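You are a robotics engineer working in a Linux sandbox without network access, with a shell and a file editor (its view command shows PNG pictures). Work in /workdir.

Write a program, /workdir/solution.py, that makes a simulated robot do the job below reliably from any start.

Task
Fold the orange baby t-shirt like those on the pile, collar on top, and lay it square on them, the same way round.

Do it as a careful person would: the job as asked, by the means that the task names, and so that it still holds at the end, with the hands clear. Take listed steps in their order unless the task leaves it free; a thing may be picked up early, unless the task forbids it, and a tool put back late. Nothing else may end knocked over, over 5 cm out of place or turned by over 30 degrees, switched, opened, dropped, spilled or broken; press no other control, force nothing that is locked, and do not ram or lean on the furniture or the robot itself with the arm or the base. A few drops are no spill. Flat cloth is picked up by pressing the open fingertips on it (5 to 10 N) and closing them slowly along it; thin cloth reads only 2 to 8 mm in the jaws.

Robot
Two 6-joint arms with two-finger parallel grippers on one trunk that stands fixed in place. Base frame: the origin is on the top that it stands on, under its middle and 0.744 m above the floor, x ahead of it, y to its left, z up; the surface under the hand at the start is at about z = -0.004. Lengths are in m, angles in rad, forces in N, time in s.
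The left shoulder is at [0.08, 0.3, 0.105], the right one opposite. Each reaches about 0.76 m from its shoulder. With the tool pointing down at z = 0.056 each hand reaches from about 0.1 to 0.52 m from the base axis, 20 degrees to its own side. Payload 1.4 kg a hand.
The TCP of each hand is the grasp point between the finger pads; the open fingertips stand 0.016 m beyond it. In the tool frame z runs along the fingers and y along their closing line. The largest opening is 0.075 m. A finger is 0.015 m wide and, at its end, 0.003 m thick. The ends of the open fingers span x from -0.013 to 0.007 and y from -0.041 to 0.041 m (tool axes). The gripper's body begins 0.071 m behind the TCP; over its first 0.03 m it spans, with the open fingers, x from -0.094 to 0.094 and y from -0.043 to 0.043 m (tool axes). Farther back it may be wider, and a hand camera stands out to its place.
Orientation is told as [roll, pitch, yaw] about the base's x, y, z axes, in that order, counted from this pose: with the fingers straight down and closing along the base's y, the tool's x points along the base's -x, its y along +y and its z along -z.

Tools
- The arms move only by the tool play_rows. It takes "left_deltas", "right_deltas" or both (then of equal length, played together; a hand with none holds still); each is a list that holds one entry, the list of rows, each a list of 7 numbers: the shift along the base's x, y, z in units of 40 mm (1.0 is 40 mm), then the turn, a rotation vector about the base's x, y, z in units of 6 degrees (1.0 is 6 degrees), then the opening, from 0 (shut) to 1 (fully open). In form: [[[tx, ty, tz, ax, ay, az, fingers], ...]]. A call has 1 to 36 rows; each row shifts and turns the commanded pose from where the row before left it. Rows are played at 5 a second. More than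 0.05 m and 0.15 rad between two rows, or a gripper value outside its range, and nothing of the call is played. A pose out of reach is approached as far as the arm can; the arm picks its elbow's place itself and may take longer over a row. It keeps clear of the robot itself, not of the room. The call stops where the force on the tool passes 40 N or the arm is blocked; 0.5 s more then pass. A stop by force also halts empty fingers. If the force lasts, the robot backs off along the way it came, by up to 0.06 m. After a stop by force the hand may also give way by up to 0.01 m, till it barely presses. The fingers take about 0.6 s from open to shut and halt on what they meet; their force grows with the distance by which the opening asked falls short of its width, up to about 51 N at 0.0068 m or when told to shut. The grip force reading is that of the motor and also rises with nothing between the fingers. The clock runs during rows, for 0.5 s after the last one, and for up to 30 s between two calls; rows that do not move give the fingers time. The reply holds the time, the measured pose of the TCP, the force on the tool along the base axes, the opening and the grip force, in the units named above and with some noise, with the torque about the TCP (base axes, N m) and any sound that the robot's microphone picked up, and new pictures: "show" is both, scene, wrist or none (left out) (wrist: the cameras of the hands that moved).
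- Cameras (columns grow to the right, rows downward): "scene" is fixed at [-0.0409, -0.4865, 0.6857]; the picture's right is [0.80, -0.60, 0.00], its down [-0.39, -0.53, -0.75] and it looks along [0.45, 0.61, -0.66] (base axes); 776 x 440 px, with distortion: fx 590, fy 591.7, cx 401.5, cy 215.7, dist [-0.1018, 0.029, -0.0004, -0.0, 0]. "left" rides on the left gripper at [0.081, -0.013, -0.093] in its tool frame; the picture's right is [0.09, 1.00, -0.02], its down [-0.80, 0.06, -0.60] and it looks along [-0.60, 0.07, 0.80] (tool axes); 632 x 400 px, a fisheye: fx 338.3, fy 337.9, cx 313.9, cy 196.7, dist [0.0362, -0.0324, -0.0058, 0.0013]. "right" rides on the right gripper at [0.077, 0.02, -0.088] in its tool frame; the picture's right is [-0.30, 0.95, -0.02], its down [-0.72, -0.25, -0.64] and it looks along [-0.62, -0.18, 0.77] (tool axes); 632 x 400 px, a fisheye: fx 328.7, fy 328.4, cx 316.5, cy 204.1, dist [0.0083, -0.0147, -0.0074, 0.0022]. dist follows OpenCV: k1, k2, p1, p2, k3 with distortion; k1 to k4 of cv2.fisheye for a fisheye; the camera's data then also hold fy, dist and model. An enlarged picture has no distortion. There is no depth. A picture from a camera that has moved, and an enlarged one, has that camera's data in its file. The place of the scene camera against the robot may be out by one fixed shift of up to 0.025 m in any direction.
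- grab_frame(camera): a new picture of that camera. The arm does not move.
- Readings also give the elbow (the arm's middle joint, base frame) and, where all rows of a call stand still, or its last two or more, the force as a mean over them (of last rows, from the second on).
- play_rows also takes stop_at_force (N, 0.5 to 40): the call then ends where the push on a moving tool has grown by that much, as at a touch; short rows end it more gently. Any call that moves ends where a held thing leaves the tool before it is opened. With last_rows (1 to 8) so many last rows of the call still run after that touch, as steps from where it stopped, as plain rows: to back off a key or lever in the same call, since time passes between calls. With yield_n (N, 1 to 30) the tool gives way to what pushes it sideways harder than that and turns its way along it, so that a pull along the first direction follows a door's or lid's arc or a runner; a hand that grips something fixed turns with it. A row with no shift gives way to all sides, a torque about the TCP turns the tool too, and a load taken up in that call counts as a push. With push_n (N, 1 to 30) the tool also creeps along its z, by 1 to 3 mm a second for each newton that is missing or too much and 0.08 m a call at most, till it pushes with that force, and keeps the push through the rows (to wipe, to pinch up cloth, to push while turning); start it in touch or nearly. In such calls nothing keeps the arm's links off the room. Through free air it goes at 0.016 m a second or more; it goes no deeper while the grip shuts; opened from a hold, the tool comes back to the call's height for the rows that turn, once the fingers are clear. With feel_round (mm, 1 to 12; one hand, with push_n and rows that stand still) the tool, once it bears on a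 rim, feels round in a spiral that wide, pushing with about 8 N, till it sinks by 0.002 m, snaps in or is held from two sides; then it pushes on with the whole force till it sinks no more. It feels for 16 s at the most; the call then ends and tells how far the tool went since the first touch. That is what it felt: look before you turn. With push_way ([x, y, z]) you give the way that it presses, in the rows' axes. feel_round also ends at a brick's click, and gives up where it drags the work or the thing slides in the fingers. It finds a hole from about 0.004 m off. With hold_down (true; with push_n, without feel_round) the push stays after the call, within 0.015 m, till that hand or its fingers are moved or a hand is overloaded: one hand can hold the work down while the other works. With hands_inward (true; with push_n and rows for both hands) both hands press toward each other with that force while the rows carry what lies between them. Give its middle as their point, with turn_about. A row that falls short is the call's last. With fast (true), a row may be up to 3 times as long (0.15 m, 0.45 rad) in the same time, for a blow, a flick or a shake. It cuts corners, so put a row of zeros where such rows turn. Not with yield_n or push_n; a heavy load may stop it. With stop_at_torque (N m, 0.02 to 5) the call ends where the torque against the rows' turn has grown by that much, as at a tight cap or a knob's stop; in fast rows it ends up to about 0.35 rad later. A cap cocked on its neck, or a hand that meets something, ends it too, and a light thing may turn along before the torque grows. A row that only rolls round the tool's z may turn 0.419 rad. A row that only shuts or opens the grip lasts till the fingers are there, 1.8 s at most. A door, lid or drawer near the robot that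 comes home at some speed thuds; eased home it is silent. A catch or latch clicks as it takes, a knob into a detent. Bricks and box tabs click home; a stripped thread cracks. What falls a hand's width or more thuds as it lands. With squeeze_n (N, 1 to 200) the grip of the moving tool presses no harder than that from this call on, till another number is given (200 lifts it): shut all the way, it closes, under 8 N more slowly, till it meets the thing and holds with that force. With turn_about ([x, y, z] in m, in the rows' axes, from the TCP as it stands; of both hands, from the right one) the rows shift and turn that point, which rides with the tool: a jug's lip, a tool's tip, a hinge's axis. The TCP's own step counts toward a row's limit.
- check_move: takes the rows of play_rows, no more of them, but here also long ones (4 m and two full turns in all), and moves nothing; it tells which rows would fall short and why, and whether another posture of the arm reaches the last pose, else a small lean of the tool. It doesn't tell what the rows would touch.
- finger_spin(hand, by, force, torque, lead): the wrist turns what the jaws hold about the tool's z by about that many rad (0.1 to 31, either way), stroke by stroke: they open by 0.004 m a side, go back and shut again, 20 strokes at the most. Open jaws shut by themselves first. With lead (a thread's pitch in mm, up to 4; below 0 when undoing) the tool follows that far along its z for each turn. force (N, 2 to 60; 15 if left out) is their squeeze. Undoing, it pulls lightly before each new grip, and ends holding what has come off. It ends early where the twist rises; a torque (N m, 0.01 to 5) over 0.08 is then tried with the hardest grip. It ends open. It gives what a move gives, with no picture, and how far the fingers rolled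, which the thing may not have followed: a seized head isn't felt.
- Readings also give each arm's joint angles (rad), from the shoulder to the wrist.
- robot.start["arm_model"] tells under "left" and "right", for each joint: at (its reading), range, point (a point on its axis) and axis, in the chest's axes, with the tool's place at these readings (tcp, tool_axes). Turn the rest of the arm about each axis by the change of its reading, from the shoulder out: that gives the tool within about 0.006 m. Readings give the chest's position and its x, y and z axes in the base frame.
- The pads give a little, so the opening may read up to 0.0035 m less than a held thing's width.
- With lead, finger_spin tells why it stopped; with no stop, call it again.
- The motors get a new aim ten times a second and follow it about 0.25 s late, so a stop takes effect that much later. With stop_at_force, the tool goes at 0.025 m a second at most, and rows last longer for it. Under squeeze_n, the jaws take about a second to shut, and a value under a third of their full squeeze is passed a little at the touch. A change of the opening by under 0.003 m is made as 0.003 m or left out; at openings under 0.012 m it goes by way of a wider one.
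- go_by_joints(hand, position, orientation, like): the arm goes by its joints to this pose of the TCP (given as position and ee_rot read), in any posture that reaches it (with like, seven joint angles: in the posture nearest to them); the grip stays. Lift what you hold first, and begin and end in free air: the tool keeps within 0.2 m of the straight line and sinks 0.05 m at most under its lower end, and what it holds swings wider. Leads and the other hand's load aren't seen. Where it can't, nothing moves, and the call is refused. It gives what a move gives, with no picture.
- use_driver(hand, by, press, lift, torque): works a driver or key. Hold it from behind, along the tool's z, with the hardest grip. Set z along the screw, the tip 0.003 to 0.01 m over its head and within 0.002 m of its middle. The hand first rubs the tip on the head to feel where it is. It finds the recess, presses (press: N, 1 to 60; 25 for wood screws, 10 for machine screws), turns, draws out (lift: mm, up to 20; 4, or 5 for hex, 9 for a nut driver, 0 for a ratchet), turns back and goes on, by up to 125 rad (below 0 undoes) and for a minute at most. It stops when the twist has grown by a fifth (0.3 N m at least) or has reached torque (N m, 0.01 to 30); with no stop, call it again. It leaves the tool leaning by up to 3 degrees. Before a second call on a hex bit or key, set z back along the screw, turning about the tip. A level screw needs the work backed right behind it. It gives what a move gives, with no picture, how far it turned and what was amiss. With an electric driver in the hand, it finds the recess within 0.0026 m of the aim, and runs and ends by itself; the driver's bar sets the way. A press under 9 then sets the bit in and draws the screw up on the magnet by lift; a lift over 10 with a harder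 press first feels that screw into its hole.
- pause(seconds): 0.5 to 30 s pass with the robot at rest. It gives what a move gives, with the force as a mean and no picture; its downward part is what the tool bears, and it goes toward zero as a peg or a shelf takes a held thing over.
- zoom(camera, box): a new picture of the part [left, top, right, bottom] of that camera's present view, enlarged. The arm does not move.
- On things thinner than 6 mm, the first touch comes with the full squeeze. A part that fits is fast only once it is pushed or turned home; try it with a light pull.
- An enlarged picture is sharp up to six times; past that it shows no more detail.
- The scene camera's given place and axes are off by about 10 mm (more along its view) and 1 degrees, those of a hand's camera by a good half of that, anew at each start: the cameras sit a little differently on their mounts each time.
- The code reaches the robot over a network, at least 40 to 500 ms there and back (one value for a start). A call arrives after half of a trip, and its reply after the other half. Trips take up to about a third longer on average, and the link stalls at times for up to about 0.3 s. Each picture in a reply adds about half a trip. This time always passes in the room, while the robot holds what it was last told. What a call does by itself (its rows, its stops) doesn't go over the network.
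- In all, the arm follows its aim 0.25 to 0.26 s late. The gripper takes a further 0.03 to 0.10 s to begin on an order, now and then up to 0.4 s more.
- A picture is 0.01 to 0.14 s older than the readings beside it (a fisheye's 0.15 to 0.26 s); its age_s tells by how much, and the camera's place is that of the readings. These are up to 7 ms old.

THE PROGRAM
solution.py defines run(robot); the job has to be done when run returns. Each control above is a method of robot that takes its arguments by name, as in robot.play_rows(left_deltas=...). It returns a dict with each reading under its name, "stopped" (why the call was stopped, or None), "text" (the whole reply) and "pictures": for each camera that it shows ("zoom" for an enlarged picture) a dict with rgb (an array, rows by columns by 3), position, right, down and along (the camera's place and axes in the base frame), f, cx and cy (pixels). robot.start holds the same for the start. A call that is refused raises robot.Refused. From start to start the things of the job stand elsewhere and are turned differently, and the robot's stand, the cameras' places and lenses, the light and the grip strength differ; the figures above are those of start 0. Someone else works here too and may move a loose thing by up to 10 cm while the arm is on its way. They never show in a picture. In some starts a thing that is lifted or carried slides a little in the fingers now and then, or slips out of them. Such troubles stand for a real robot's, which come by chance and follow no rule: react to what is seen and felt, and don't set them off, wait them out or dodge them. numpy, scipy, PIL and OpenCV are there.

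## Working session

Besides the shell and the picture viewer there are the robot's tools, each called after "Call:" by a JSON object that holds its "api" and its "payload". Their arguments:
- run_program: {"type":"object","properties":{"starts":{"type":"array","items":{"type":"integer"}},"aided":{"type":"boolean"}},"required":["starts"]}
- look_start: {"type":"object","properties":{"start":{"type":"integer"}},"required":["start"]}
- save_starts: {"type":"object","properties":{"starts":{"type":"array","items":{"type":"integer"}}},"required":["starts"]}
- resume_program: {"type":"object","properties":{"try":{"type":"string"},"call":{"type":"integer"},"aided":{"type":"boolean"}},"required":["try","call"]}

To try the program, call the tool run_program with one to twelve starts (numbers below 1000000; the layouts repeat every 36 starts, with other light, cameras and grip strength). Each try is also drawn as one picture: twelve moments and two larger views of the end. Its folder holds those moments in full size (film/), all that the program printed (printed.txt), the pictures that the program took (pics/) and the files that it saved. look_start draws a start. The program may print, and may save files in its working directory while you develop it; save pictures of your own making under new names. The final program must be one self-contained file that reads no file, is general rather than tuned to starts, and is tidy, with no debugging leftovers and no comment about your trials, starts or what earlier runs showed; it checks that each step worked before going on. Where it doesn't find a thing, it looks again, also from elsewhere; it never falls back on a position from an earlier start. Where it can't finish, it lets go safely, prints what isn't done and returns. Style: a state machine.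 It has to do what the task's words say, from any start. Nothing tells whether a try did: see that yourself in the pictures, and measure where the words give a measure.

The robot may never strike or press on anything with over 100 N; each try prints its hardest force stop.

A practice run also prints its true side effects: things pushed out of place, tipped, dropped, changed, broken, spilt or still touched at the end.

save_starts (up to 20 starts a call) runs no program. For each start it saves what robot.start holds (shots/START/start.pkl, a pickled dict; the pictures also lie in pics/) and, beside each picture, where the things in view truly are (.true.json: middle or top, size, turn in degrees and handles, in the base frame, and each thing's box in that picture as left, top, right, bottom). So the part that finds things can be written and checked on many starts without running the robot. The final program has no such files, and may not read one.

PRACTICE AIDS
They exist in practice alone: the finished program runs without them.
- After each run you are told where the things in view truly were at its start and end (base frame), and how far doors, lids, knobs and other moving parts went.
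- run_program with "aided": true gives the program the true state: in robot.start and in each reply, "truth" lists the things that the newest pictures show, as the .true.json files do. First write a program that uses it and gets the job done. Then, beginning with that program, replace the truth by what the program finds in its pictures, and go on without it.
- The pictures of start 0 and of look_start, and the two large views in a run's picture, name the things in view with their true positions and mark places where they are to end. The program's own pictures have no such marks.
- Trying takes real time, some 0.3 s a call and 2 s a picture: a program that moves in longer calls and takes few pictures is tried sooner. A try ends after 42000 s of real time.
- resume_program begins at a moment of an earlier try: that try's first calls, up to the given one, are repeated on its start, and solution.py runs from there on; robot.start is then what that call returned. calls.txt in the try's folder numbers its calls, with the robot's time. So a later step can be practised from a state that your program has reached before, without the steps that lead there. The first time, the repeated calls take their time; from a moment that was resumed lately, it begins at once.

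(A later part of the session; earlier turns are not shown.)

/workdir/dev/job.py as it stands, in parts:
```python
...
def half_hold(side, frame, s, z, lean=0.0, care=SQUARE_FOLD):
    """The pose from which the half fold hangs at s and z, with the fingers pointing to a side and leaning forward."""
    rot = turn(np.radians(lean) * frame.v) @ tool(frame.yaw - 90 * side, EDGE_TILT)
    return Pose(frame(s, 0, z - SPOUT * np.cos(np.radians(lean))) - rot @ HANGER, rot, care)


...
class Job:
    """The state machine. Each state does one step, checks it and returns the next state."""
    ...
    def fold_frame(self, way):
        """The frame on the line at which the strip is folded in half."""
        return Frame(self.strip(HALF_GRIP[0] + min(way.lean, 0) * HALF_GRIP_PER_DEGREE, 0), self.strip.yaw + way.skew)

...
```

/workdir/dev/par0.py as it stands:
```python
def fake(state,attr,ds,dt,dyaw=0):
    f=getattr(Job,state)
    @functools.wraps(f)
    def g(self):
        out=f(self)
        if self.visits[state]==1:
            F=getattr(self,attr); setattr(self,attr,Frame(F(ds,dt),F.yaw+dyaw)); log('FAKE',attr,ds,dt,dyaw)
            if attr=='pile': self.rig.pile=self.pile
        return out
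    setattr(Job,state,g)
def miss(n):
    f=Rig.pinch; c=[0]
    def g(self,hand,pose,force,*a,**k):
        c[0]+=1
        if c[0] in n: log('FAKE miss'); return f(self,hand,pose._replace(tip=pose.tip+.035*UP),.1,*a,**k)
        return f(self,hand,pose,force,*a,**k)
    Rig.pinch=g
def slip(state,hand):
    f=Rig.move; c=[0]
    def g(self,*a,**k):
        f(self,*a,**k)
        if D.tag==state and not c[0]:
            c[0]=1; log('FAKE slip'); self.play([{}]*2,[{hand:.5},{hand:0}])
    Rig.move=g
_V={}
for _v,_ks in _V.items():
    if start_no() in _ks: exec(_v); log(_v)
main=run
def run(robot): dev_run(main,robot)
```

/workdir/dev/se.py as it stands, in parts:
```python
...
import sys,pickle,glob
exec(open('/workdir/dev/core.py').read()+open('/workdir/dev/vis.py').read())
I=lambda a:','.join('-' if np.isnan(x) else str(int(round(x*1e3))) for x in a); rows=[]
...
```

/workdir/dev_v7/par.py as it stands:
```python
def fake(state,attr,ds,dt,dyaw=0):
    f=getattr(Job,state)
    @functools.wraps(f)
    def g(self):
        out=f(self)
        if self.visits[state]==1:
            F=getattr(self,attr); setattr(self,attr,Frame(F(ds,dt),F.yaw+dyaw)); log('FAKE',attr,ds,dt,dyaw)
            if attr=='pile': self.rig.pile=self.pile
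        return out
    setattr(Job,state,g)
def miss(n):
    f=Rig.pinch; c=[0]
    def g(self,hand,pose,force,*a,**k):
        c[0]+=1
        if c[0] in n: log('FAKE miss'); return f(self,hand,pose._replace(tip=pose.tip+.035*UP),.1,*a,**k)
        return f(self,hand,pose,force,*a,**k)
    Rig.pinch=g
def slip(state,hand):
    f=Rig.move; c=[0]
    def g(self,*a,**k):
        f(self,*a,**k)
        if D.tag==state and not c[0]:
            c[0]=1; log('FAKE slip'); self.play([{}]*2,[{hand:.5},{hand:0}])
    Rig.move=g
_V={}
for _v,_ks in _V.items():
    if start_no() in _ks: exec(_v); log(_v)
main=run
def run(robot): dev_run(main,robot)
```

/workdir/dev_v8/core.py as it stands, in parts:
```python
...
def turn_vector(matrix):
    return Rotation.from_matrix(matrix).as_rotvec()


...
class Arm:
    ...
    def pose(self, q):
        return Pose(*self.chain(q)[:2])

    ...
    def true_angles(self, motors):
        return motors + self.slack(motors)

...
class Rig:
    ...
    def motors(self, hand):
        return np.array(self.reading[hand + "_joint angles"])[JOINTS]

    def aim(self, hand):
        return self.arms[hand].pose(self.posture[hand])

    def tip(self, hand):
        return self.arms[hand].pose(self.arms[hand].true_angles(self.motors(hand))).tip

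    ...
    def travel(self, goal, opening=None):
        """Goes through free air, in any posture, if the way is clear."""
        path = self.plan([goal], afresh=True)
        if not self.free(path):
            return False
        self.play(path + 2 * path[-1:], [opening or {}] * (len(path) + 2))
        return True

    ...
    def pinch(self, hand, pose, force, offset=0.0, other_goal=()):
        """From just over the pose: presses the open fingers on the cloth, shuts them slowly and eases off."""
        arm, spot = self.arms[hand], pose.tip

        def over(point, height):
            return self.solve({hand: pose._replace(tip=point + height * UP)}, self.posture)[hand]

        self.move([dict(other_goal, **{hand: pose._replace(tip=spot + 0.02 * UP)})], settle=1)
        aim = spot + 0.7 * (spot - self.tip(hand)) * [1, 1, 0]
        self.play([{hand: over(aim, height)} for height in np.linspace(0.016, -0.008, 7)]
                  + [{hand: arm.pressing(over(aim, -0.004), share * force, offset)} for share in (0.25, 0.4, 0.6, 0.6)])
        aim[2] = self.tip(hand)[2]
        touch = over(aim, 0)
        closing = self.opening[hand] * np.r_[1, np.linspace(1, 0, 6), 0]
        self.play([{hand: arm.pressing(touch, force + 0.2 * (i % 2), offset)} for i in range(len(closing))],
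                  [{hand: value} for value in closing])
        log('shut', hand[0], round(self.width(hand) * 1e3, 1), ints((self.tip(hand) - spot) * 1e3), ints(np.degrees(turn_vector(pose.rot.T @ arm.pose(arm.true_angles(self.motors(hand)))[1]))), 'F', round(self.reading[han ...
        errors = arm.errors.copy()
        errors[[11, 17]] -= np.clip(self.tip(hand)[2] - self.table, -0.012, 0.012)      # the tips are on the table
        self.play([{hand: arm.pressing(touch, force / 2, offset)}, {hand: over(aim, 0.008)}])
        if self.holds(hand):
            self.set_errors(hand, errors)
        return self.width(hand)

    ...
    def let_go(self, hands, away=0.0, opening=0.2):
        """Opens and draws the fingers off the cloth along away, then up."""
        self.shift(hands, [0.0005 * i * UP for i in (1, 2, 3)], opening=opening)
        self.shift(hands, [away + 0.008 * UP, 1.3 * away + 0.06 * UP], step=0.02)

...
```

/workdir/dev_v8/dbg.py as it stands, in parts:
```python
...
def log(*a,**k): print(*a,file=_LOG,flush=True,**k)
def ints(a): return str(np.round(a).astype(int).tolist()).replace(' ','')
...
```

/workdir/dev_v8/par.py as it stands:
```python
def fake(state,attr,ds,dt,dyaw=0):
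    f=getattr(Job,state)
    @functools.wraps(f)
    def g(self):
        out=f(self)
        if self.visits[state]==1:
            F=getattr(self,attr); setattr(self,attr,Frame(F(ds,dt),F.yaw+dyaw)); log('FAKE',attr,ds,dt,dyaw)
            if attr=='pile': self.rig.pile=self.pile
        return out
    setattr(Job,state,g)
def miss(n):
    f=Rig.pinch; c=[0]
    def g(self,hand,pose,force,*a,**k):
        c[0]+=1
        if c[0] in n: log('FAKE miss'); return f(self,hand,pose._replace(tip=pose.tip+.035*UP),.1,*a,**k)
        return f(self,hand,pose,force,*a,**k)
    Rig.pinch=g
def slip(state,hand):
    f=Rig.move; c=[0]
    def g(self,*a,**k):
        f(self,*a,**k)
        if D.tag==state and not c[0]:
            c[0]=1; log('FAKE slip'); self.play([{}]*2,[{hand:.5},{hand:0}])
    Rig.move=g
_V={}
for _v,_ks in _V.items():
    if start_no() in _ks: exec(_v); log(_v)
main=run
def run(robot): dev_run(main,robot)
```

```bash
cd /workdir && for d in runs/068*; do echo "== ${d##*start}"; grep -h '^shut\|^hover\|^pinched\|^lifted\|^hang\|^seen' $d/log.txt | cut -c1-120; done; grep -B8 -A4 '^shut l' runs/068_start1084/log.txt | tail -28 | cut -c1-90; python - <<'E'
import cv2,glob,numpy as np
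rows=[]
for k in (1084,1080,1048):
    d=f'/workdir/runs/068_start{k}'
    fs=sorted(glob.glob(d+'/*_pinch_half_left.png'))[-3:]+sorted(glob.glob(d+'/*_carry_left.png'))[-1:]
    rows.append(np.hstack([cv2.imread(f)[60:,120:500] for f in fs]))
cv2.imwrite('/workdir/dev/m.png',np.vstack(rows))
E
echo; for d in runs/05[0-9]* runs/06[0-9]*; do [ -f $d/log.txt ] && awk '/^hover/{f=1} f&&/^shut l/{printf "%s%s%s ", $3,$4,$5; f=0}' $d/log.txt; done | fold -w 220
```

```text
== 1048
shut l 3.4 [2,1,4] [0,-1,0] F 6
shut r 3.4 [-3,-1,-3] [0,-11,0] F 7
hover [-4,3,9,-4]
shut l 7.6 [-21,7,2] [0,0,-1] F 20
pinched [[288,-13,1],[295,17,1],[109,-22,1],[67,34,13],[15,2,2]]
lifted [[288,-13,1],[294,16,1],[126,-32,1],[85,32,13],[31,2,2]]
lifted [[241,-26,1],[250,5,1],[167,-29,45],[124,30,18],[76,-2,2]]
hang [-6,-4,-112,-5] [[7,-21,-141],[-5,56,-149],[1,-17,-54],[-26,39,-86],[-31,7,-128]]
seen [6,2,-10,-2] 0.73
== 1080
shut l 3.4 [0,1,-3] [0,-1,0] F 6
shut r 3.1 [-3,-1,2] [0,-17,0] F 7
hover [-7,-9,3,-4]
shut l 7.6 [-11,6,-2] [-3,0,-2] F 22
pinched [[275,-16,2],[281,-1,2],[105,-46,2],[80,22,6],[17,-2,3]]
lifted [[276,-17,3],[280,-2,2],[122,-51,2],[95,23,6],[30,1,3]]
lifted [[235,-23,2],[238,0,2],[161,-49,38],[137,25,22],[72,1,3]]
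hang [-6,-10,-7,-36] [[-3,-35,-133],[-9,23,-135],[-7,-48,-59],[-25,20,-84],[-41,-2,-130]]
seen [3,-4,-1,-2] 0.73
== 1081
shut l 3.4 [3,1,-3] [0,-1,0] F 8
shut r 3.2 [1,0,-1] [0,-9,0] F 7
hover [2,6,3,-1]
shut l 6.8 [-14,6,1] [2,0,1] F 21
pinched [[290,-17,1],[296,23,1],[113,-27,1],[80,41,5],[22,17,1]]
lifted [[288,-17,1],[292,24,1],[123,-34,1],[95,42,5],[32,21,1]]
lifted [[244,-25,1],[249,16,1],[161,-31,39],[130,37,20],[72,19,1]]
hang [-3,-1,-7,-5] [[8,-40,-144],[-5,34,-149],[3,-31,-59],[-15,29,-88],[-25,9,-128]]
seen [3,-4,-7,7] 0.7
== 1082
shut l 3.2 [0,2,2] [0,-1,0] F 8
shut r 3.0 [-2,-1,2] [0,-18,-1] F 8
hover [-1,0,-3,-1]
shut l 7.7 [-19,6,2] [2,0,1] F 20
pinched [[282,-7,3],[280,12,2],[115,-19,2],[70,16,17],[17,-3,3]]
lifted [[277,-8,3],[276,12,2],[133,-23,2],[81,17,14],[27,-4,3]]
lifted [[233,-19,3],[234,3,2],[163,-37,50],[120,14,27],[69,-10,3]]
hang [-3,-7,-121,-5] [[-10,-18,-136],[-6,29,-134],[-8,-27,-50],[-30,27,-76],[-45,1,-124]]
seen [3,-1,-7,-8] 0.7
== 1084
shut l 3.5 [3,1,2] [0,-1,0] F 7
shut r 3.2 [-4,-4,-6] [0,-9,1] F 10
hover [2,-6,3,-4]
shut l 5.3 [-22,8,3] [-2,0,-2] F 19
hover [-1,3,3,-10]
shut l 7.7 [-17,9,-1] [1,0,1] F 22
pinched [[286,-11,1],[291,21,1],[124,-26,1],[80,16,4],[21,1,2]]
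lifted [[287,-10,2],[290,21,1],[142,-40,2],[97,16,5],[33,0,2]]
lifted [[244,-22,1],[251,14,1],[160,-49,62],[135,14,31],[73,-4,2]]
hang [-6,-1,-112,-8] [[1,-38,-143],[2,56,-142],[-5,-38,-37],[-15,26,-67],[-38,7,-123]]
seen [-3,5,-4,1] 0.7
== 1086
shut l 3.4 [1,2,1] [0,-1,1] F 5
shut r 3.2 [-2,0,-1] [0,-11,-1] F 7
hover [2,3,6,-4]
shut l 6.3 [-9,3,0] [1,0,1] F 20
pinched [[287,-11,2],[297,7,2],[127,-18,2],[81,41,6],[27,6,2]]
lifted [[279,-11,2],[288,7,2],[138,-18,2],[93,46,6],[35,13,2]]
lifted [[230,-18,2],[243,5,2],[175,-31,43],[129,39,19],[76,6,2]]
hang [-9,-4,-7,-11] [[18,-26,-126],[14,24,-138],[13,-29,-58],[-16,27,-96],[-28,-1,-133]]
seen [0,2,-1,-2] 0.76
again r 0.86 [-18,-5] 0
   . 41 56.9 ('l', [-2, 4, -5], 0, 3.5) ('r', [2, 2, 15], 1, 40.9)
--
   . 62 110.1 ('l', [-2, 4, 8], 1, 74.9) ('r', [6, 0, 1], 2, 15.0)
strip [335,149,145,141] [[322,-13],[327,13],[100,-26],[58,19],[-7,11]]
way 1 0 d 87 2.4 [[0,-3,-19],[0,-7,-25],[0,-5,-16],[0,-2,-13],[0,-2,-8],[0,-2,-3],[0,-2,3]
   . 66 114.9 ('l', [-2, 2, -2], 0, 74.9) ('r', [6, 0, 1], 2, 15.0)
hover [2,-6,3,-4]
   . 68 116.6 ('l', [-2, 3, 3], 0, 74.9) ('r', [6, 0, 1], 2, 15.0)
   . 69 119.8 ('l', [8, 4, 57], 16, 74.5) ('r', [6, 0, 1], 2, 15.0)
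   . 70 122.1 ('l', [2, 18, 68], 19, 5.3) ('r', [6, 0, 1], 1, 15.0)
shut l 5.3 [-22,8,3] [-2,0,-2] F 19
   . 71 123.5 ('l', [-10, 10, -6], 1, 4.6) ('r', [6, 0, 1], 1, 15.0)
   . 72 124.8 ('l', [-3, 7, -2], 2, 74.9) ('r', [6, 0, 1], 1, 15.0)
   . 73 126.4 ('l', [0, 0, -7], 1, 74.9) ('r', [6, 0, 1], 2, 15.0)
   . 75 129.1 ('l', [-1, 0, -1], 2, 74.9) ('r', [6, 0, 1], 1, 15.0)
strip [325,141,140,140] [[315,-15],[321,14],[96,-31],[54,14],[-7,1]]
way 1 0 d 87 2.4 [[0,-3,-19],[0,-7,-25],[0,-5,-17],[0,-2,-14],[0,-2,-9],[0,-2,-4],[0,-2,3]
   . 79 133.4 ('l', [-2, 0, -2], -1, 74.9) ('r', [6, 0, 1], 0, 15.0)
hover [-1,3,3,-10]
   . 81 135.1 ('l', [-2, 1, 2], -1, 74.9) ('r', [6, 0, 1], 2, 15.0)
   . 82 138.2 ('l', [7, 7, 49], 15, 74.5) ('r', [6, 0, 1], 2, 15.0)
   . 83 141.1 ('l', [3, 20, 69], 22, 7.7) ('r', [6, 0, 1], 2, 15.0)
shut l 7.7 [-17,9,-1] [1,0,1] F 22
   . 84 142.3 ('l', [-11, 10, -5], 2, 7.3) ('r', [6, 0, 1], 2, 15.0)
pinched [[286,-11,1],[291,21,1],[124,-26,1],[80,16,4],[21,1,2]]
   . 86 143.9 ('l', [-3, 0, -9], 0, 7.3) ('r', [6, 0, 1], 1, 15.0)
lifted [[287,-10,2],[290,21,1],[142,-40,2],[97,16,5],[33,0,2]]

6.5[-16,4,1][1,0,0] 1.9[-24,8,1][-4,0,-2] 7.7[-16,5,2][2,0,1] 7.2[-5,1,-1][1,0,2] 6.4[-8,3,1][1,0,1] 7.8[-8,4,-3][-2,0,-2] 6.4[-11,4,1][2,0,2] 6.7[-10,5,-2][-2,0,-2] 6.5[-5,-1,-3][1,0,2] 0.0[2,-2,-1][-9,0,-6] 6.9[-18,8,3
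][2,0,1] 6.0[-10,2,0][1,0,2] 6.6[-4,-2,-2][1,0,1] 7.4[-9,4,1][-2,0,-2] 6.4[-14,5,1][1,0,1] 6.6[-16,6,2][2,0,1] 7.0[-3,0,0][0,0,1] 7.0[-5,0,-3][1,0,2] 6.4[-10,4,0][1,0,1] 7.3[-6,1,0][1,0,2] 7.4[-7,3,-3][2,0,2] 6.7[-14,4,-
1][0,0,0] 7.0[-7,1,0][0,0,1] 7.2[-6,1,-2][2,0,2] 7.0[-11,6,0][1,0,1] 6.7[-14,5,1][2,0,1] 6.6[-20,7,2][0,0,0] 7.4[-8,2,0][1,0,2] 7.1[-8,2,-2][2,0,2] 8.5[-5,0,-1][1,0,1] 9.0[-12,6,-3][-3,0,-2] 6.6[-17,6,2][2,0,1] 6.6[-9,3,
1][1,0,2] 6.8[-6,0,-1][1,0,1] 7.5[-6,1,-2][2,0,2] 7.1[-11,6,1][-3,1,-2] 7.4[-7,1,1][2,0,2] 6.3[-18,8,2][2,1,1] 7.1[-8,1,-1][2,0,2] 6.0[-17,6,2][2,0,1] 6.5[-5,1,0][1,1,1] 7.7[-1,-2,-3][-1,-1,0] 8.2[-11,5,1][-2,1,-2] 7.1[-
8,2,0][2,0,2] 7.1[-8,3,0][2,0,2] 7.5[-8,2,0][1,0,2] 6.4[-17,7,2][2,0,1] 7.0[-6,0,-2][1,0,2] 6.7[-5,2,-1][1,0,1] 8.3[-10,4,1][2,0,2] 8.4[-6,1,-2][1,0,1] 6.5[-17,7,3][2,0,1] 6.3[-6,1,-2][1,0,2] 8.9[-7,0,0][2,0,2] 6.7[-14,4
,0][1,0,1] 6.9[-5,-1,-1][1,0,2] 8.6[-11,1,1][1,0,1] 7.0[-5,0,-1][1,0,1] 7.5[-7,2,0][2,0,2] 7.0[-7,2,1][1,0,2] 7.0[-9,3,0][2,0,2] 7.2[-6,1,0][1,0,2] 7.8[-5,-2,0][1,-1,1] 6.8[-8,2,0][2,0,2] 6.8[-13,2,-1][2,0,2] 7.0[-8,2,-1
][1,0,2] 7.0[-7,4,0][2,0,2] 7.7[-10,3,0][2,0,2] 7.6[-6,1,-1][1,0,1] 6.9[-14,8,2][2,0,2] 7.4[-7,0,-2][1,0,2] 7.6[-6,1,-2][1,0,1] 7.0[-8,1,0][1,0,2] 6.8[-5,1,-1][1,0,1] 7.0[-6,1,0][1,0,1] 7.0[-6,2,0][2,0,2] 6.8[-8,1,-1][2,
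0,2] 7.7[-11,3,1][2,0,2] 7.6[-10,2,-1][2,0,2] 6.9[-9,5,1][2,0,2] 7.2[-7,1,-1][2,0,2] 6.6[-11,4,1][2,0,2] 8.3[-6,2,-2][1,0,2] 7.0[-16,7,2][2,0,1] 7.2[-11,5,2][2,0,2] 7.9[-5,0,-1][1,0,1] 7.6[-21,7,2][0,0,-1] 7.6[-11,6,-2][
-3,0,-2] 6.8[-14,6,1][2,0,1] 7.7[-19,6,2][2,0,1] 5.3[-22,8,3][-2,0,-2] 7.7[-17,9,-1][1,0,1] 6.3[-9,3,0][1,0,1] 
```

View /workdir/dev/m.png

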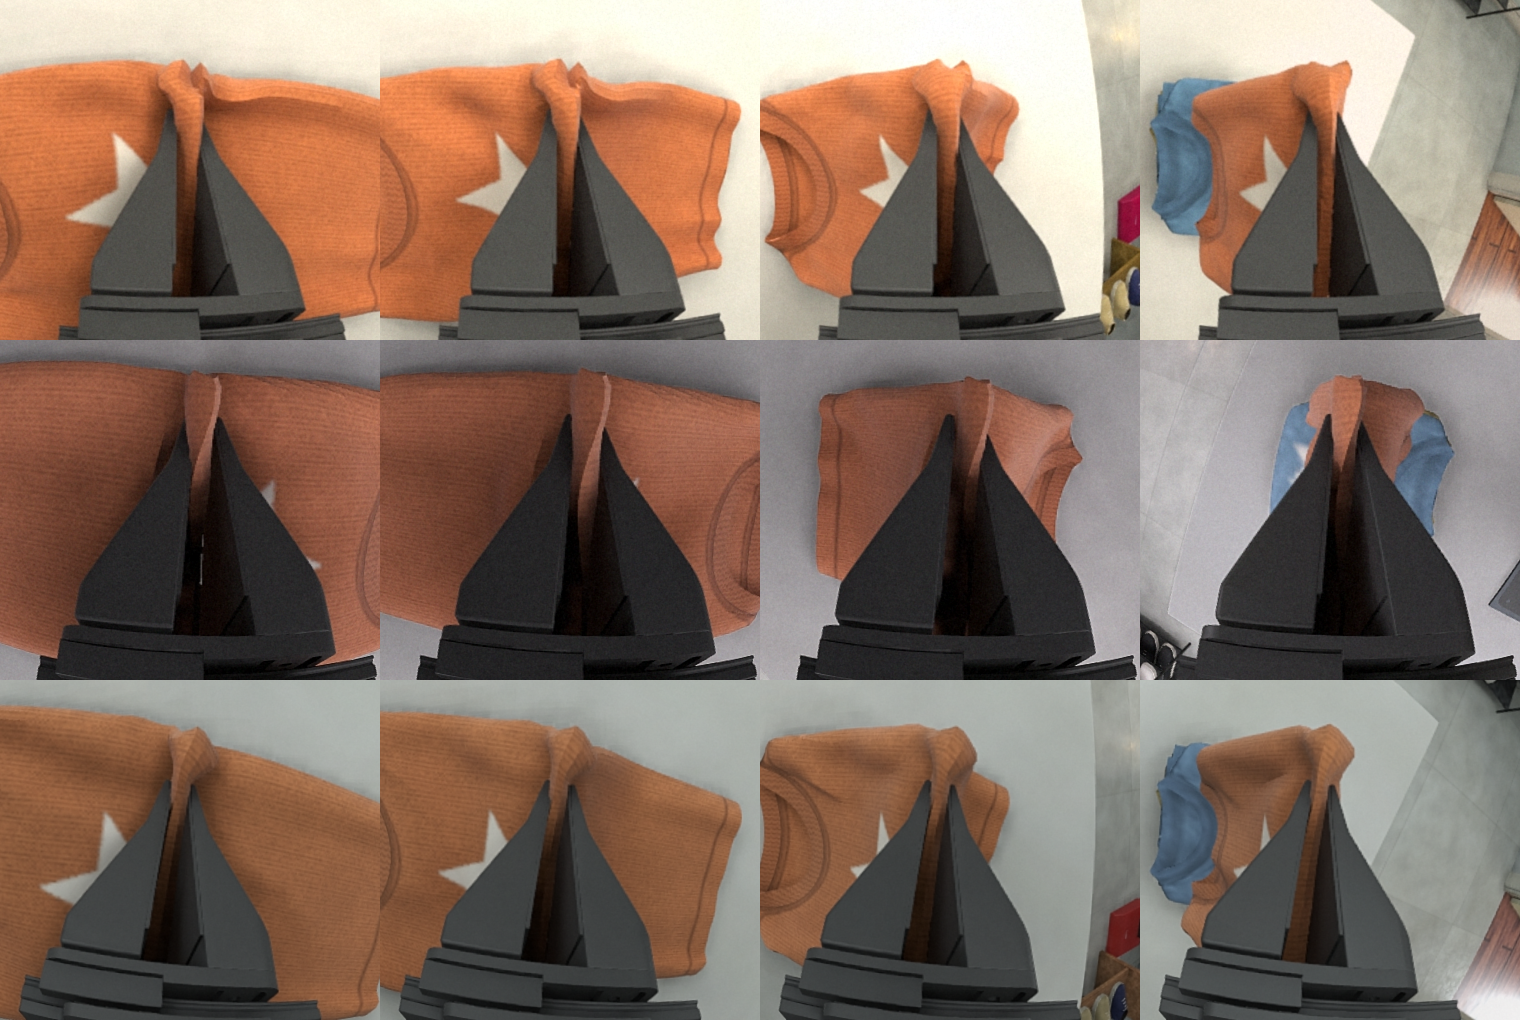

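```bash
cd /workdir && for d in runs/05[0-9]* runs/06[0-9]*; do [ -f $d/log.txt ] && awk -v d=${d##*runs/} '/^hover/{f=1} g{sub(/\)/,"",$9); print d,w,$9,s,r; g=0} f&&/^shut l/{w=$3;s=$4;r=$5; f=0; g=1}' $d/log.txt; done > /tmp/hp.txt; sort -k3 -n /tmp/hp.txt | head -14; echo; sort -t[ -k2 -n /tmp/hp.txt | head -22 | awk '{printf "%s %s; ",$1,$4}'; python - <<'E'
p='/workdir/dev/core.py'; s=open(p).read()
a="        aim[2] = self.tip(hand)[2]\n"
if "log('touch'" not in s:
    s=s.replace(a,a+"        log('touch', ints((self.tip(hand) - spot) * 1e3), ints(np.degrees(turn_vector(pose.rot.T @ arm.pose(arm.true_angles(self.motors(hand)))[1]))))  #DEV\n"); open(p,'w').write(s)
s=open('/workdir/dev/par0.py').read()
extra='''
TRIES=20; _DS=[.015,0,.03,-.015,.015,0]
def pinch_half(self):
    rig, fold, side = self.rig, self.fold_frame(self.way), self.way.side
    rig.travel({"left": half_hold(side, fold, 0, 0.06)},{"left":1.}); d=_DS.pop(0); log('delta',d)
    rig.pinch("left", half_hold(side, fold, 0, 0), 20, -0.04 * side * fold.v+d*fold.u)
    rig.let_go(["left"], opening=1.0)
    return self.check_strip if _DS else None
Job.pinch_half=pinch_half
'''
open('/workdir/dev/par.py','w').write(s.replace('_V={}',extra+'_V={}'))
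E
bash dev/mk.sh
```

```text
053_start447 0.0 0.0 [2,-2,-1] [-9,0,-6]
053_start434 1.9 1.9 [-24,8,1] [-4,0,-2]
068_start1084 5.3 4.6 [-22,8,3] [-2,0,-2]
053_start448 6.0 5.8 [-10,2,0] [1,0,2]
059_start672 6.4 5.9 [-17,7,2] [2,0,1]
058_start636 6.3 6.0 [-18,8,2] [2,1,1]
059_start659 6.0 6.0 [-17,6,2] [2,0,1]
054_start469 6.4 6.1 [-14,5,1] [1,0,1]
068_start1086 6.3 6.1 [-9,3,0] [1,0,1]
053_start438 6.4 6.2 [-8,3,1] [1,0,1]
053_start446 6.5 6.2 [-5,-1,-3] [1,0,2]
053_start451 6.6 6.2 [-4,-2,-2] [1,0,1]
054_start484 6.4 6.2 [-10,4,0] [1,0,1]
054_start470 6.6 6.3 [-16,6,2] [2,0,1]

053_start434 [-24,8,1]; 068_start1084 [-22,8,3]; 068_start1048 [-21,7,2]; 057_start580 [-20,7,2]; 068_start1082 [-19,6,2]; 053_start447 [-18,8,3]; 058_start636 [-18,8,2]; 058_start623 [-17,6,2]; 059_start659 [-17,6,2]; 059_start672 [-17,7,2]; 060_start695 [-17,7,3]; 068_start1084 [-17,9,-1]; 053_start433 [-16,4,1]; 053_start434 [-16,5,2]; 054_start470 [-16,6,2]; 064_start672 [-16,7,2]; 054_start469 [-14,5,1]; 054_start520 [-14,4,-1]; 057_start577 [-14,5,1]; 060_start708 [-14,4,0]; 063_start47 [-14,8,2]; 068_start1081 [-14,6,1]; 
```

Call:
{"api": "run_program", "payload": {"starts": [1084,434,1048,580,1082,659,1080,1086]}}

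```text
start 1084: the program ran to its end; ended at 215 s after 138 calls; force stops 0; side effects: none; picture: runs/069_start1084/film.png
truly, at the start (base frame, m): orange baby t-shirt middle [0.348, -0.004, -0.006], its own corners (two of the hem, then the upper outer ends) [[0.526, -0.144, -0.006], [0.534, 0.125, -0.004], [0.266, 0.207, -0.005], [0.254, -0.211, -0.005]], the middle of its top edge [0.187, 0.001, -0.006], 100% lying open; folded blue baby t-shirt middle [0.397, 0.419, 0.042], turned 105.0 degrees; folded yellow baby t-shirt middle [0.394, 0.409, 0.022], turned 106.0 degrees; folded green baby t-shirt middle [0.398, 0.416, 0.002], turned 104.0 degrees
truly, at the end (base frame, m): orange baby t-shirt middle [0.262, 0.049, 0.001], its own corners (two of the hem, then the upper outer ends) [[0.405, -0.006, -0.004], [0.408, 0.005, -0.006], [0.209, 0.027, -0.007], [0.191, 0.101, -0.003]], the middle of its top edge [0.133, 0.096, -0.006], 44% lying open; folded yellow baby t-shirt middle [0.394, 0.409, 0.022], turned 106.0 degrees; folded blue baby t-shirt middle [0.397, 0.419, 0.042], turned 105.0 degrees; folded green baby t-shirt middle [0.398, 0.416, 0.002], turned 104.0 degrees
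Not done: the shirt's sides are folded, but it is not on the pile.

start 434: the program ran to its end; ended at 314 s after 253 calls; force stops 0; side effects: none; picture: runs/069_start434/film.png
truly, at the start (base frame, m): orange baby t-shirt middle [0.316, 0.09, -0.007], its own corners (two of the hem, then the upper outer ends) [[0.502, -0.04, -0.007], [0.494, 0.23, -0.005], [0.223, 0.297, -0.006], [0.234, -0.121, -0.006]], the middle of its top edge [0.155, 0.086, -0.007], 100% lying open; folded blue baby t-shirt middle [0.418, 0.556, 0.041], turned 107.0 degrees; folded yellow baby t-shirt middle [0.416, 0.545, 0.021], turned 108.0 degrees; folded green baby t-shirt middle [0.419, 0.553, 0.001], turned 105.0 degrees
truly, at the end (base frame, m): orange baby t-shirt middle [0.259, 0.032, 0.002], its own corners (two of the hem, then the upper outer ends) [[0.39, -0.034, -0.007], [0.398, -0.005, -0.007], [0.22, 0.015, -0.008], [0.2, 0.1, -0.002]], the middle of its top edge [0.142, 0.081, -0.007], 41% lying open
The step 'check_strip' does not work.
Not done: the shirt's sides are folded, but it is not on the pile.

start 1048: the program ran to its end; ended at 304 s after 256 calls; force stops 0; side effects: none; picture: runs/069_start1048/film.png
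truly, at the start (base frame, m): orange baby t-shirt middle [0.348, -0.004, -0.006], its own corners (two of the hem, then the upper outer ends) [[0.526, -0.144, -0.006], [0.534, 0.125, -0.004], [0.266, 0.207, -0.005], [0.254, -0.211, -0.005]], the middle of its top edge [0.187, 0.001, -0.006], 100% lying open; folded blue baby t-shirt middle [0.397, 0.419, 0.042], turned 105.0 degrees; folded yellow baby t-shirt middle [0.394, 0.409, 0.022], turned 106.0 degrees; folded green baby t-shirt middle [0.398, 0.416, 0.002], turned 104.0 degrees
truly, at the end (base frame, m): orange baby t-shirt middle [0.272, 0.037, 0.002], its own corners (two of the hem, then the upper outer ends) [[0.408, -0.018, -0.006], [0.416, 0.004, -0.007], [0.228, 0.024, -0.005], [0.211, 0.107, 0.002]], the middle of its top edge [0.148, 0.081, -0.006], 42% lying open; folded blue baby t-shirt middle [0.397, 0.419, 0.042], turned 105.0 degrees; folded yellow baby t-shirt middle [0.394, 0.409, 0.022], turned 106.0 degrees; folded green baby t-shirt middle [0.398, 0.416, 0.002], turned 104.0 degrees
The step 'check_strip' does not work.
Not done: the shirt's sides are folded, but it is not on the pile.

start 580: the program ran to its end; ended at 343 s after 256 calls; force stops 0; side effects: none; picture: runs/069_start580/film.png
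truly, at the start (base frame, m): orange baby t-shirt middle [0.348, -0.004, -0.006], its own corners (two of the hem, then the upper outer ends) [[0.526, -0.144, -0.006], [0.534, 0.125, -0.004], [0.266, 0.207, -0.005], [0.254, -0.211, -0.005]], the middle of its top edge [0.187, 0.001, -0.006], 100% lying open; folded blue baby t-shirt middle [0.397, 0.419, 0.042], turned 105.0 degrees; folded yellow baby t-shirt middle [0.394, 0.409, 0.022], turned 106.0 degrees; folded green baby t-shirt middle [0.398, 0.416, 0.002], turned 104.0 degrees
truly, at the end (base frame, m): orange baby t-shirt middle [0.271, 0.04, 0.002], its own corners (two of the hem, then the upper outer ends) [[0.406, -0.009, -0.006], [0.414, 0.014, -0.007], [0.231, 0.012, -0.007], [0.208, 0.078, -0.003]], the middle of its top edge [0.15, 0.08, -0.006], 41% lying open; folded blue baby t-shirt middle [0.397, 0.419, 0.042], turned 105.0 degrees; folded yellow baby t-shirt middle [0.394, 0.409, 0.022], turned 106.0 degrees; folded green baby t-shirt middle [0.398, 0.416, 0.002], turned 104.0 degrees
The step 'check_strip' does not work.
Not done: the shirt's sides are folded, but it is not on the pile.

start 1082: the program ran to its end; ended at 413 s after 268 calls; force stops 0; side effects: none; picture: runs/069_start1082/film.png
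truly, at the start (base frame, m): orange baby t-shirt middle [0.316, 0.09, -0.007], its own corners (two of the hem, then the upper outer ends) [[0.502, -0.04, -0.007], [0.494, 0.23, -0.005], [0.223, 0.297, -0.006], [0.234, -0.121, -0.006]], the middle of its top edge [0.155, 0.086, -0.007], 100% lying open; folded blue baby t-shirt middle [0.418, 0.556, 0.041], turned 107.0 degrees; folded yellow baby t-shirt middle [0.416, 0.545, 0.021], turned 108.0 degrees; folded green baby t-shirt middle [0.419, 0.553, 0.001], turned 105.0 degrees
truly, at the end (base frame, m): orange baby t-shirt middle [0.26, 0.036, 0.001], its own corners (two of the hem, then the upper outer ends) [[0.401, -0.015, -0.007], [0.407, 0.0, -0.007], [0.214, 0.015, -0.008], [0.189, 0.108, -0.002]], the middle of its top edge [0.137, 0.086, -0.007], 43% lying open
The step 'check_strip' does not work.
Not done: the shirt's sides are folded, but it is not on the pile.

start 659: the program ran to its end; ended at 243 s after 132 calls; force stops 0; side effects: none; picture: runs/069_start659/film.png
truly, at the start (base frame, m): orange baby t-shirt middle [0.373, 0.111, -0.004], its own corners (two of the hem, then the upper outer ends) [[0.553, -0.027, -0.005], [0.557, 0.242, -0.002], [0.289, 0.322, -0.004], [0.282, -0.096, -0.004]], the middle of its top edge [0.212, 0.114, -0.005], 100% lying open; folded blue baby t-shirt middle [0.328, 0.557, 0.043], turned 51.0 degrees; folded yellow baby t-shirt middle [0.324, 0.555, 0.023], turned 52.0 degrees; folded green baby t-shirt middle [0.332, 0.555, 0.003], turned 49.0 degrees
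truly, at the end (base frame, m): orange baby t-shirt middle [0.278, 0.031, 0.001], its own corners (two of the hem, then the upper outer ends) [[0.425, -0.033, -0.005], [0.439, -0.023, -0.005], [0.218, 0.017, -0.006], [0.192, 0.102, -0.001]], the middle of its top edge [0.143, 0.086, -0.005], 48% lying open
Not done: the shirt's sides are folded, but it is not on the pile.

start 1080: the program ran to its end; ended at 233 s after 135 calls; force stops 0; side effects: none; picture: runs/069_start1080/film.png
truly, at the start (base frame, m): orange baby t-shirt middle [0.314, -0.034, -0.002], its own corners (two of the hem, then the upper outer ends) [[0.501, -0.161, -0.002], [0.489, 0.108, 0.0], [0.217, 0.171, -0.001], [0.235, -0.247, -0.001]], the middle of its top edge [0.153, -0.041, -0.002], 100% lying open; folded blue baby t-shirt middle [0.328, 0.35, 0.046], turned 108.0 degrees; folded yellow baby t-shirt middle [0.325, 0.339, 0.026], turned 109.0 degrees; folded green baby t-shirt middle [0.328, 0.347, 0.006], turned 107.0 degrees
truly, at the end (base frame, m): orange baby t-shirt middle [0.229, 0.029, 0.003], its own corners (two of the hem, then the upper outer ends) [[0.383, -0.044, -0.003], [0.394, -0.025, -0.003], [0.164, 0.016, -0.003], [0.155, 0.084, 0.0]], the middle of its top edge [0.09, 0.085, -0.002], 49% lying open; folded yellow baby t-shirt middle [0.325, 0.339, 0.026], turned 109.0 degrees; folded blue baby t-shirt middle [0.328, 0.35, 0.046], turned 108.0 degrees; folded green baby t-shirt middle [0.328, 0.347, 0.006], turned 107.0 degrees
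Not done: the shirt's sides are folded, but it is not on the pile.

start 1086: the program ran to its end; ended at 197 s after 132 calls; force stops 0; side effects: none; picture: runs/069_start1086/film.png
truly, at the start (base frame, m): orange baby t-shirt middle [0.347, 0.028, -0.004], its own corners (two of the hem, then the upper outer ends) [[0.513, -0.125, -0.004], [0.542, 0.142, -0.002], [0.282, 0.245, -0.003], [0.237, -0.17, -0.003]], the middle of its top edge [0.187, 0.045, -0.005], 100% lying open; folded blue baby t-shirt middle [0.393, 0.396, 0.044], turned 78.0 degrees; folded yellow baby t-shirt middle [0.389, 0.401, 0.024], turned 79.0 degrees; folded green baby t-shirt middle [0.396, 0.406, 0.004], turned 76.0 degrees
truly, at the end (base frame, m): orange baby t-shirt middle [0.28, 0.035, 0.001], its own corners (two of the hem, then the upper outer ends) [[0.435, -0.039, 0.0], [0.435, -0.037, -0.005], [0.203, 0.022, -0.005], [0.208, 0.101, -0.002]], the middle of its top edge [0.146, 0.101, -0.005], 48% lying open; folded yellow baby t-shirt middle [0.389, 0.401, 0.024], turned 79.0 degrees; folded blue baby t-shirt middle [0.393, 0.396, 0.044], turned 78.0 degrees; folded green baby t-shirt middle [0.396, 0.406, 0.004], turned 76.0 degrees
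Not done: the shirt's sides are folded, but it is not on the pile.
```

```bash
cd /workdir && for d in runs/069*; do echo "== ${d##*start}"; awk '/^delta/{f=1; dl=$2} g{sub(/\)/,"",$9); print "  ",dl,t,"->",s,r,w,$9; g=0} f&&/^touch/{t=$2 $3} f&&/^shut l/{w=$3;s=$4;r=$5; f=0; g=1}' $d/log.txt; done
```

```text
== 1048
   0.015 [-4,-2,8][-5,0,-2] -> [-26,11,4] [1,0,1] 7.4 6.7
   0 [-3,-2,4][-4,0,-2] -> [-21,7,-1] [1,0,0] 8.4 7.6
   0.03 [-3,-2,2][-2,0,1] -> [-18,9,1] [3,1,3] 8.0 7.2
== 1080
   0.015 [1,1,0][0,0,-1] -> [-11,7,-2] [-3,0,-4] 7.6 7.1
   0 [1,-1,3][0,0,0] -> [-10,5,1] [-3,1,-2] 7.1 7.1
   0.03 [0,-1,1][0,0,-2] -> [-11,7,-2] [-4,0,-5] 7.6 7.3
   -0.015 [1,-3,5][1,1,0] -> [-11,4,3] [-2,1,-1] 7.1 7.1
   0.015 [0,-1,2][0,0,-1] -> [-13,5,-1] [-3,0,-3] 7.1 7.0
   0 [1,-1,4][0,1,0] -> [-10,6,1] [-3,0,-2] 7.3 7.1
== 1082
   0.015 [-1,-4,6][-2,0,0] -> [-21,7,2] [3,0,2] 8.0 7.5
   0 [-2,-3,3][-1,0,0] -> [-18,6,0] [3,0,1] 6.7 6.5
   0.03 [-2,-1,1][1,0,2] -> [-9,4,0] [3,1,4] 31.5 31.5
   -0.015 [-3,-1,2][0,0,1] -> [-11,2,0] [3,0,1] 27.0 26.7
== 1084
   0.015 [-2,-2,7][-5,0,-1] -> [-23,11,2] [0,1,1] 8.0 7.0
   0 [-3,-2,4][-3,0,-1] -> [-18,8,0] [1,0,1] 6.6 6.3
   0.03 [-3,-2,1][-1,0,2] -> [-13,7,1] [2,1,4] 7.7 7.3
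   -0.015 [-2,-1,1][-1,0,0] -> [-11,4,-1] [1,0,0] 7.7 7.3
   0.015 [-3,-1,1][0,0,1] -> [-10,5,0] [3,0,2] 8.0 7.3
   0 [-3,0,1][0,0,1] -> [-10,4,0] [2,0,2] 7.7 7.3
== 1086
   0.015 [0,-4,2][-1,-1,1] -> [-9,4,1] [1,0,3] 6.7 6.3
   0 [-2,-3,2][0,0,1] -> [-7,1,0] [2,0,2] 6.7 6.5
   0.03 [-2,-4,1][0,0,1] -> [-7,2,0] [2,1,3] 16.4 6.5
   -0.015 [1,-6,2][-1,0,0] -> [-5,-1,0] [1,0,1] 6.7 6.5
   0.015 [0,-5,1][0,0,1] -> [-4,0,0] [1,0,2] 19.5 6.5
   0 [-1,-3,2][0,-1,0] -> [-5,2,0] [1,0,1] 7.3 7.1
== 434
   0.015 [-2,-3,6][-3,0,0] -> [-22,8,2] [3,0,2] 6.2 5.2
   0 [-2,-2,3][0,0,1] -> [-16,5,1] [3,0,2] 7.3 7.0
   0.03 [-4,0,1][1,0,2] -> [-14,8,1] [5,1,4] 7.6 7.3
== 580
   0.015 [-2,-1,7][-5,-1,-1] -> [-22,12,2] [1,0,1] 5.8 5.4
   0 [-2,-5,5][-5,-1,-2] -> [-22,6,0] [0,0,0] 7.1 6.5
   0.03 [-2,-2,3][-3,0,0] -> [-21,10,0] [2,0,3] 6.8 6.5
   -0.015 [-1,-4,2][-2,0,-1] -> [-15,4,0] [1,0,0] 7.5 7.1
== 659
   0.015 [-1,-4,3][-1,-1,0] -> [-11,5,1] [2,0,2] 7.2 6.8
   0 [1,-5,2][-1,-1,0] -> [-7,1,0] [2,0,2] 6.8 6.8
   0.03 [-3,-2,1][0,-1,2] -> [-11,4,0] [3,0,4] 9.6 6.8
   -0.015 [-1,-4,2][0,-1,0] -> [-6,-1,0] [1,-1,1] 6.4 6.4
   0.015 [-1,-4,1][0,-1,1] -> [-8,0,-1] [3,0,2] 8.4 8.0
   0 [-1,-4,2][0,-1,1] -> [-6,0,0] [2,-1,2] 6.8 6.4
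```

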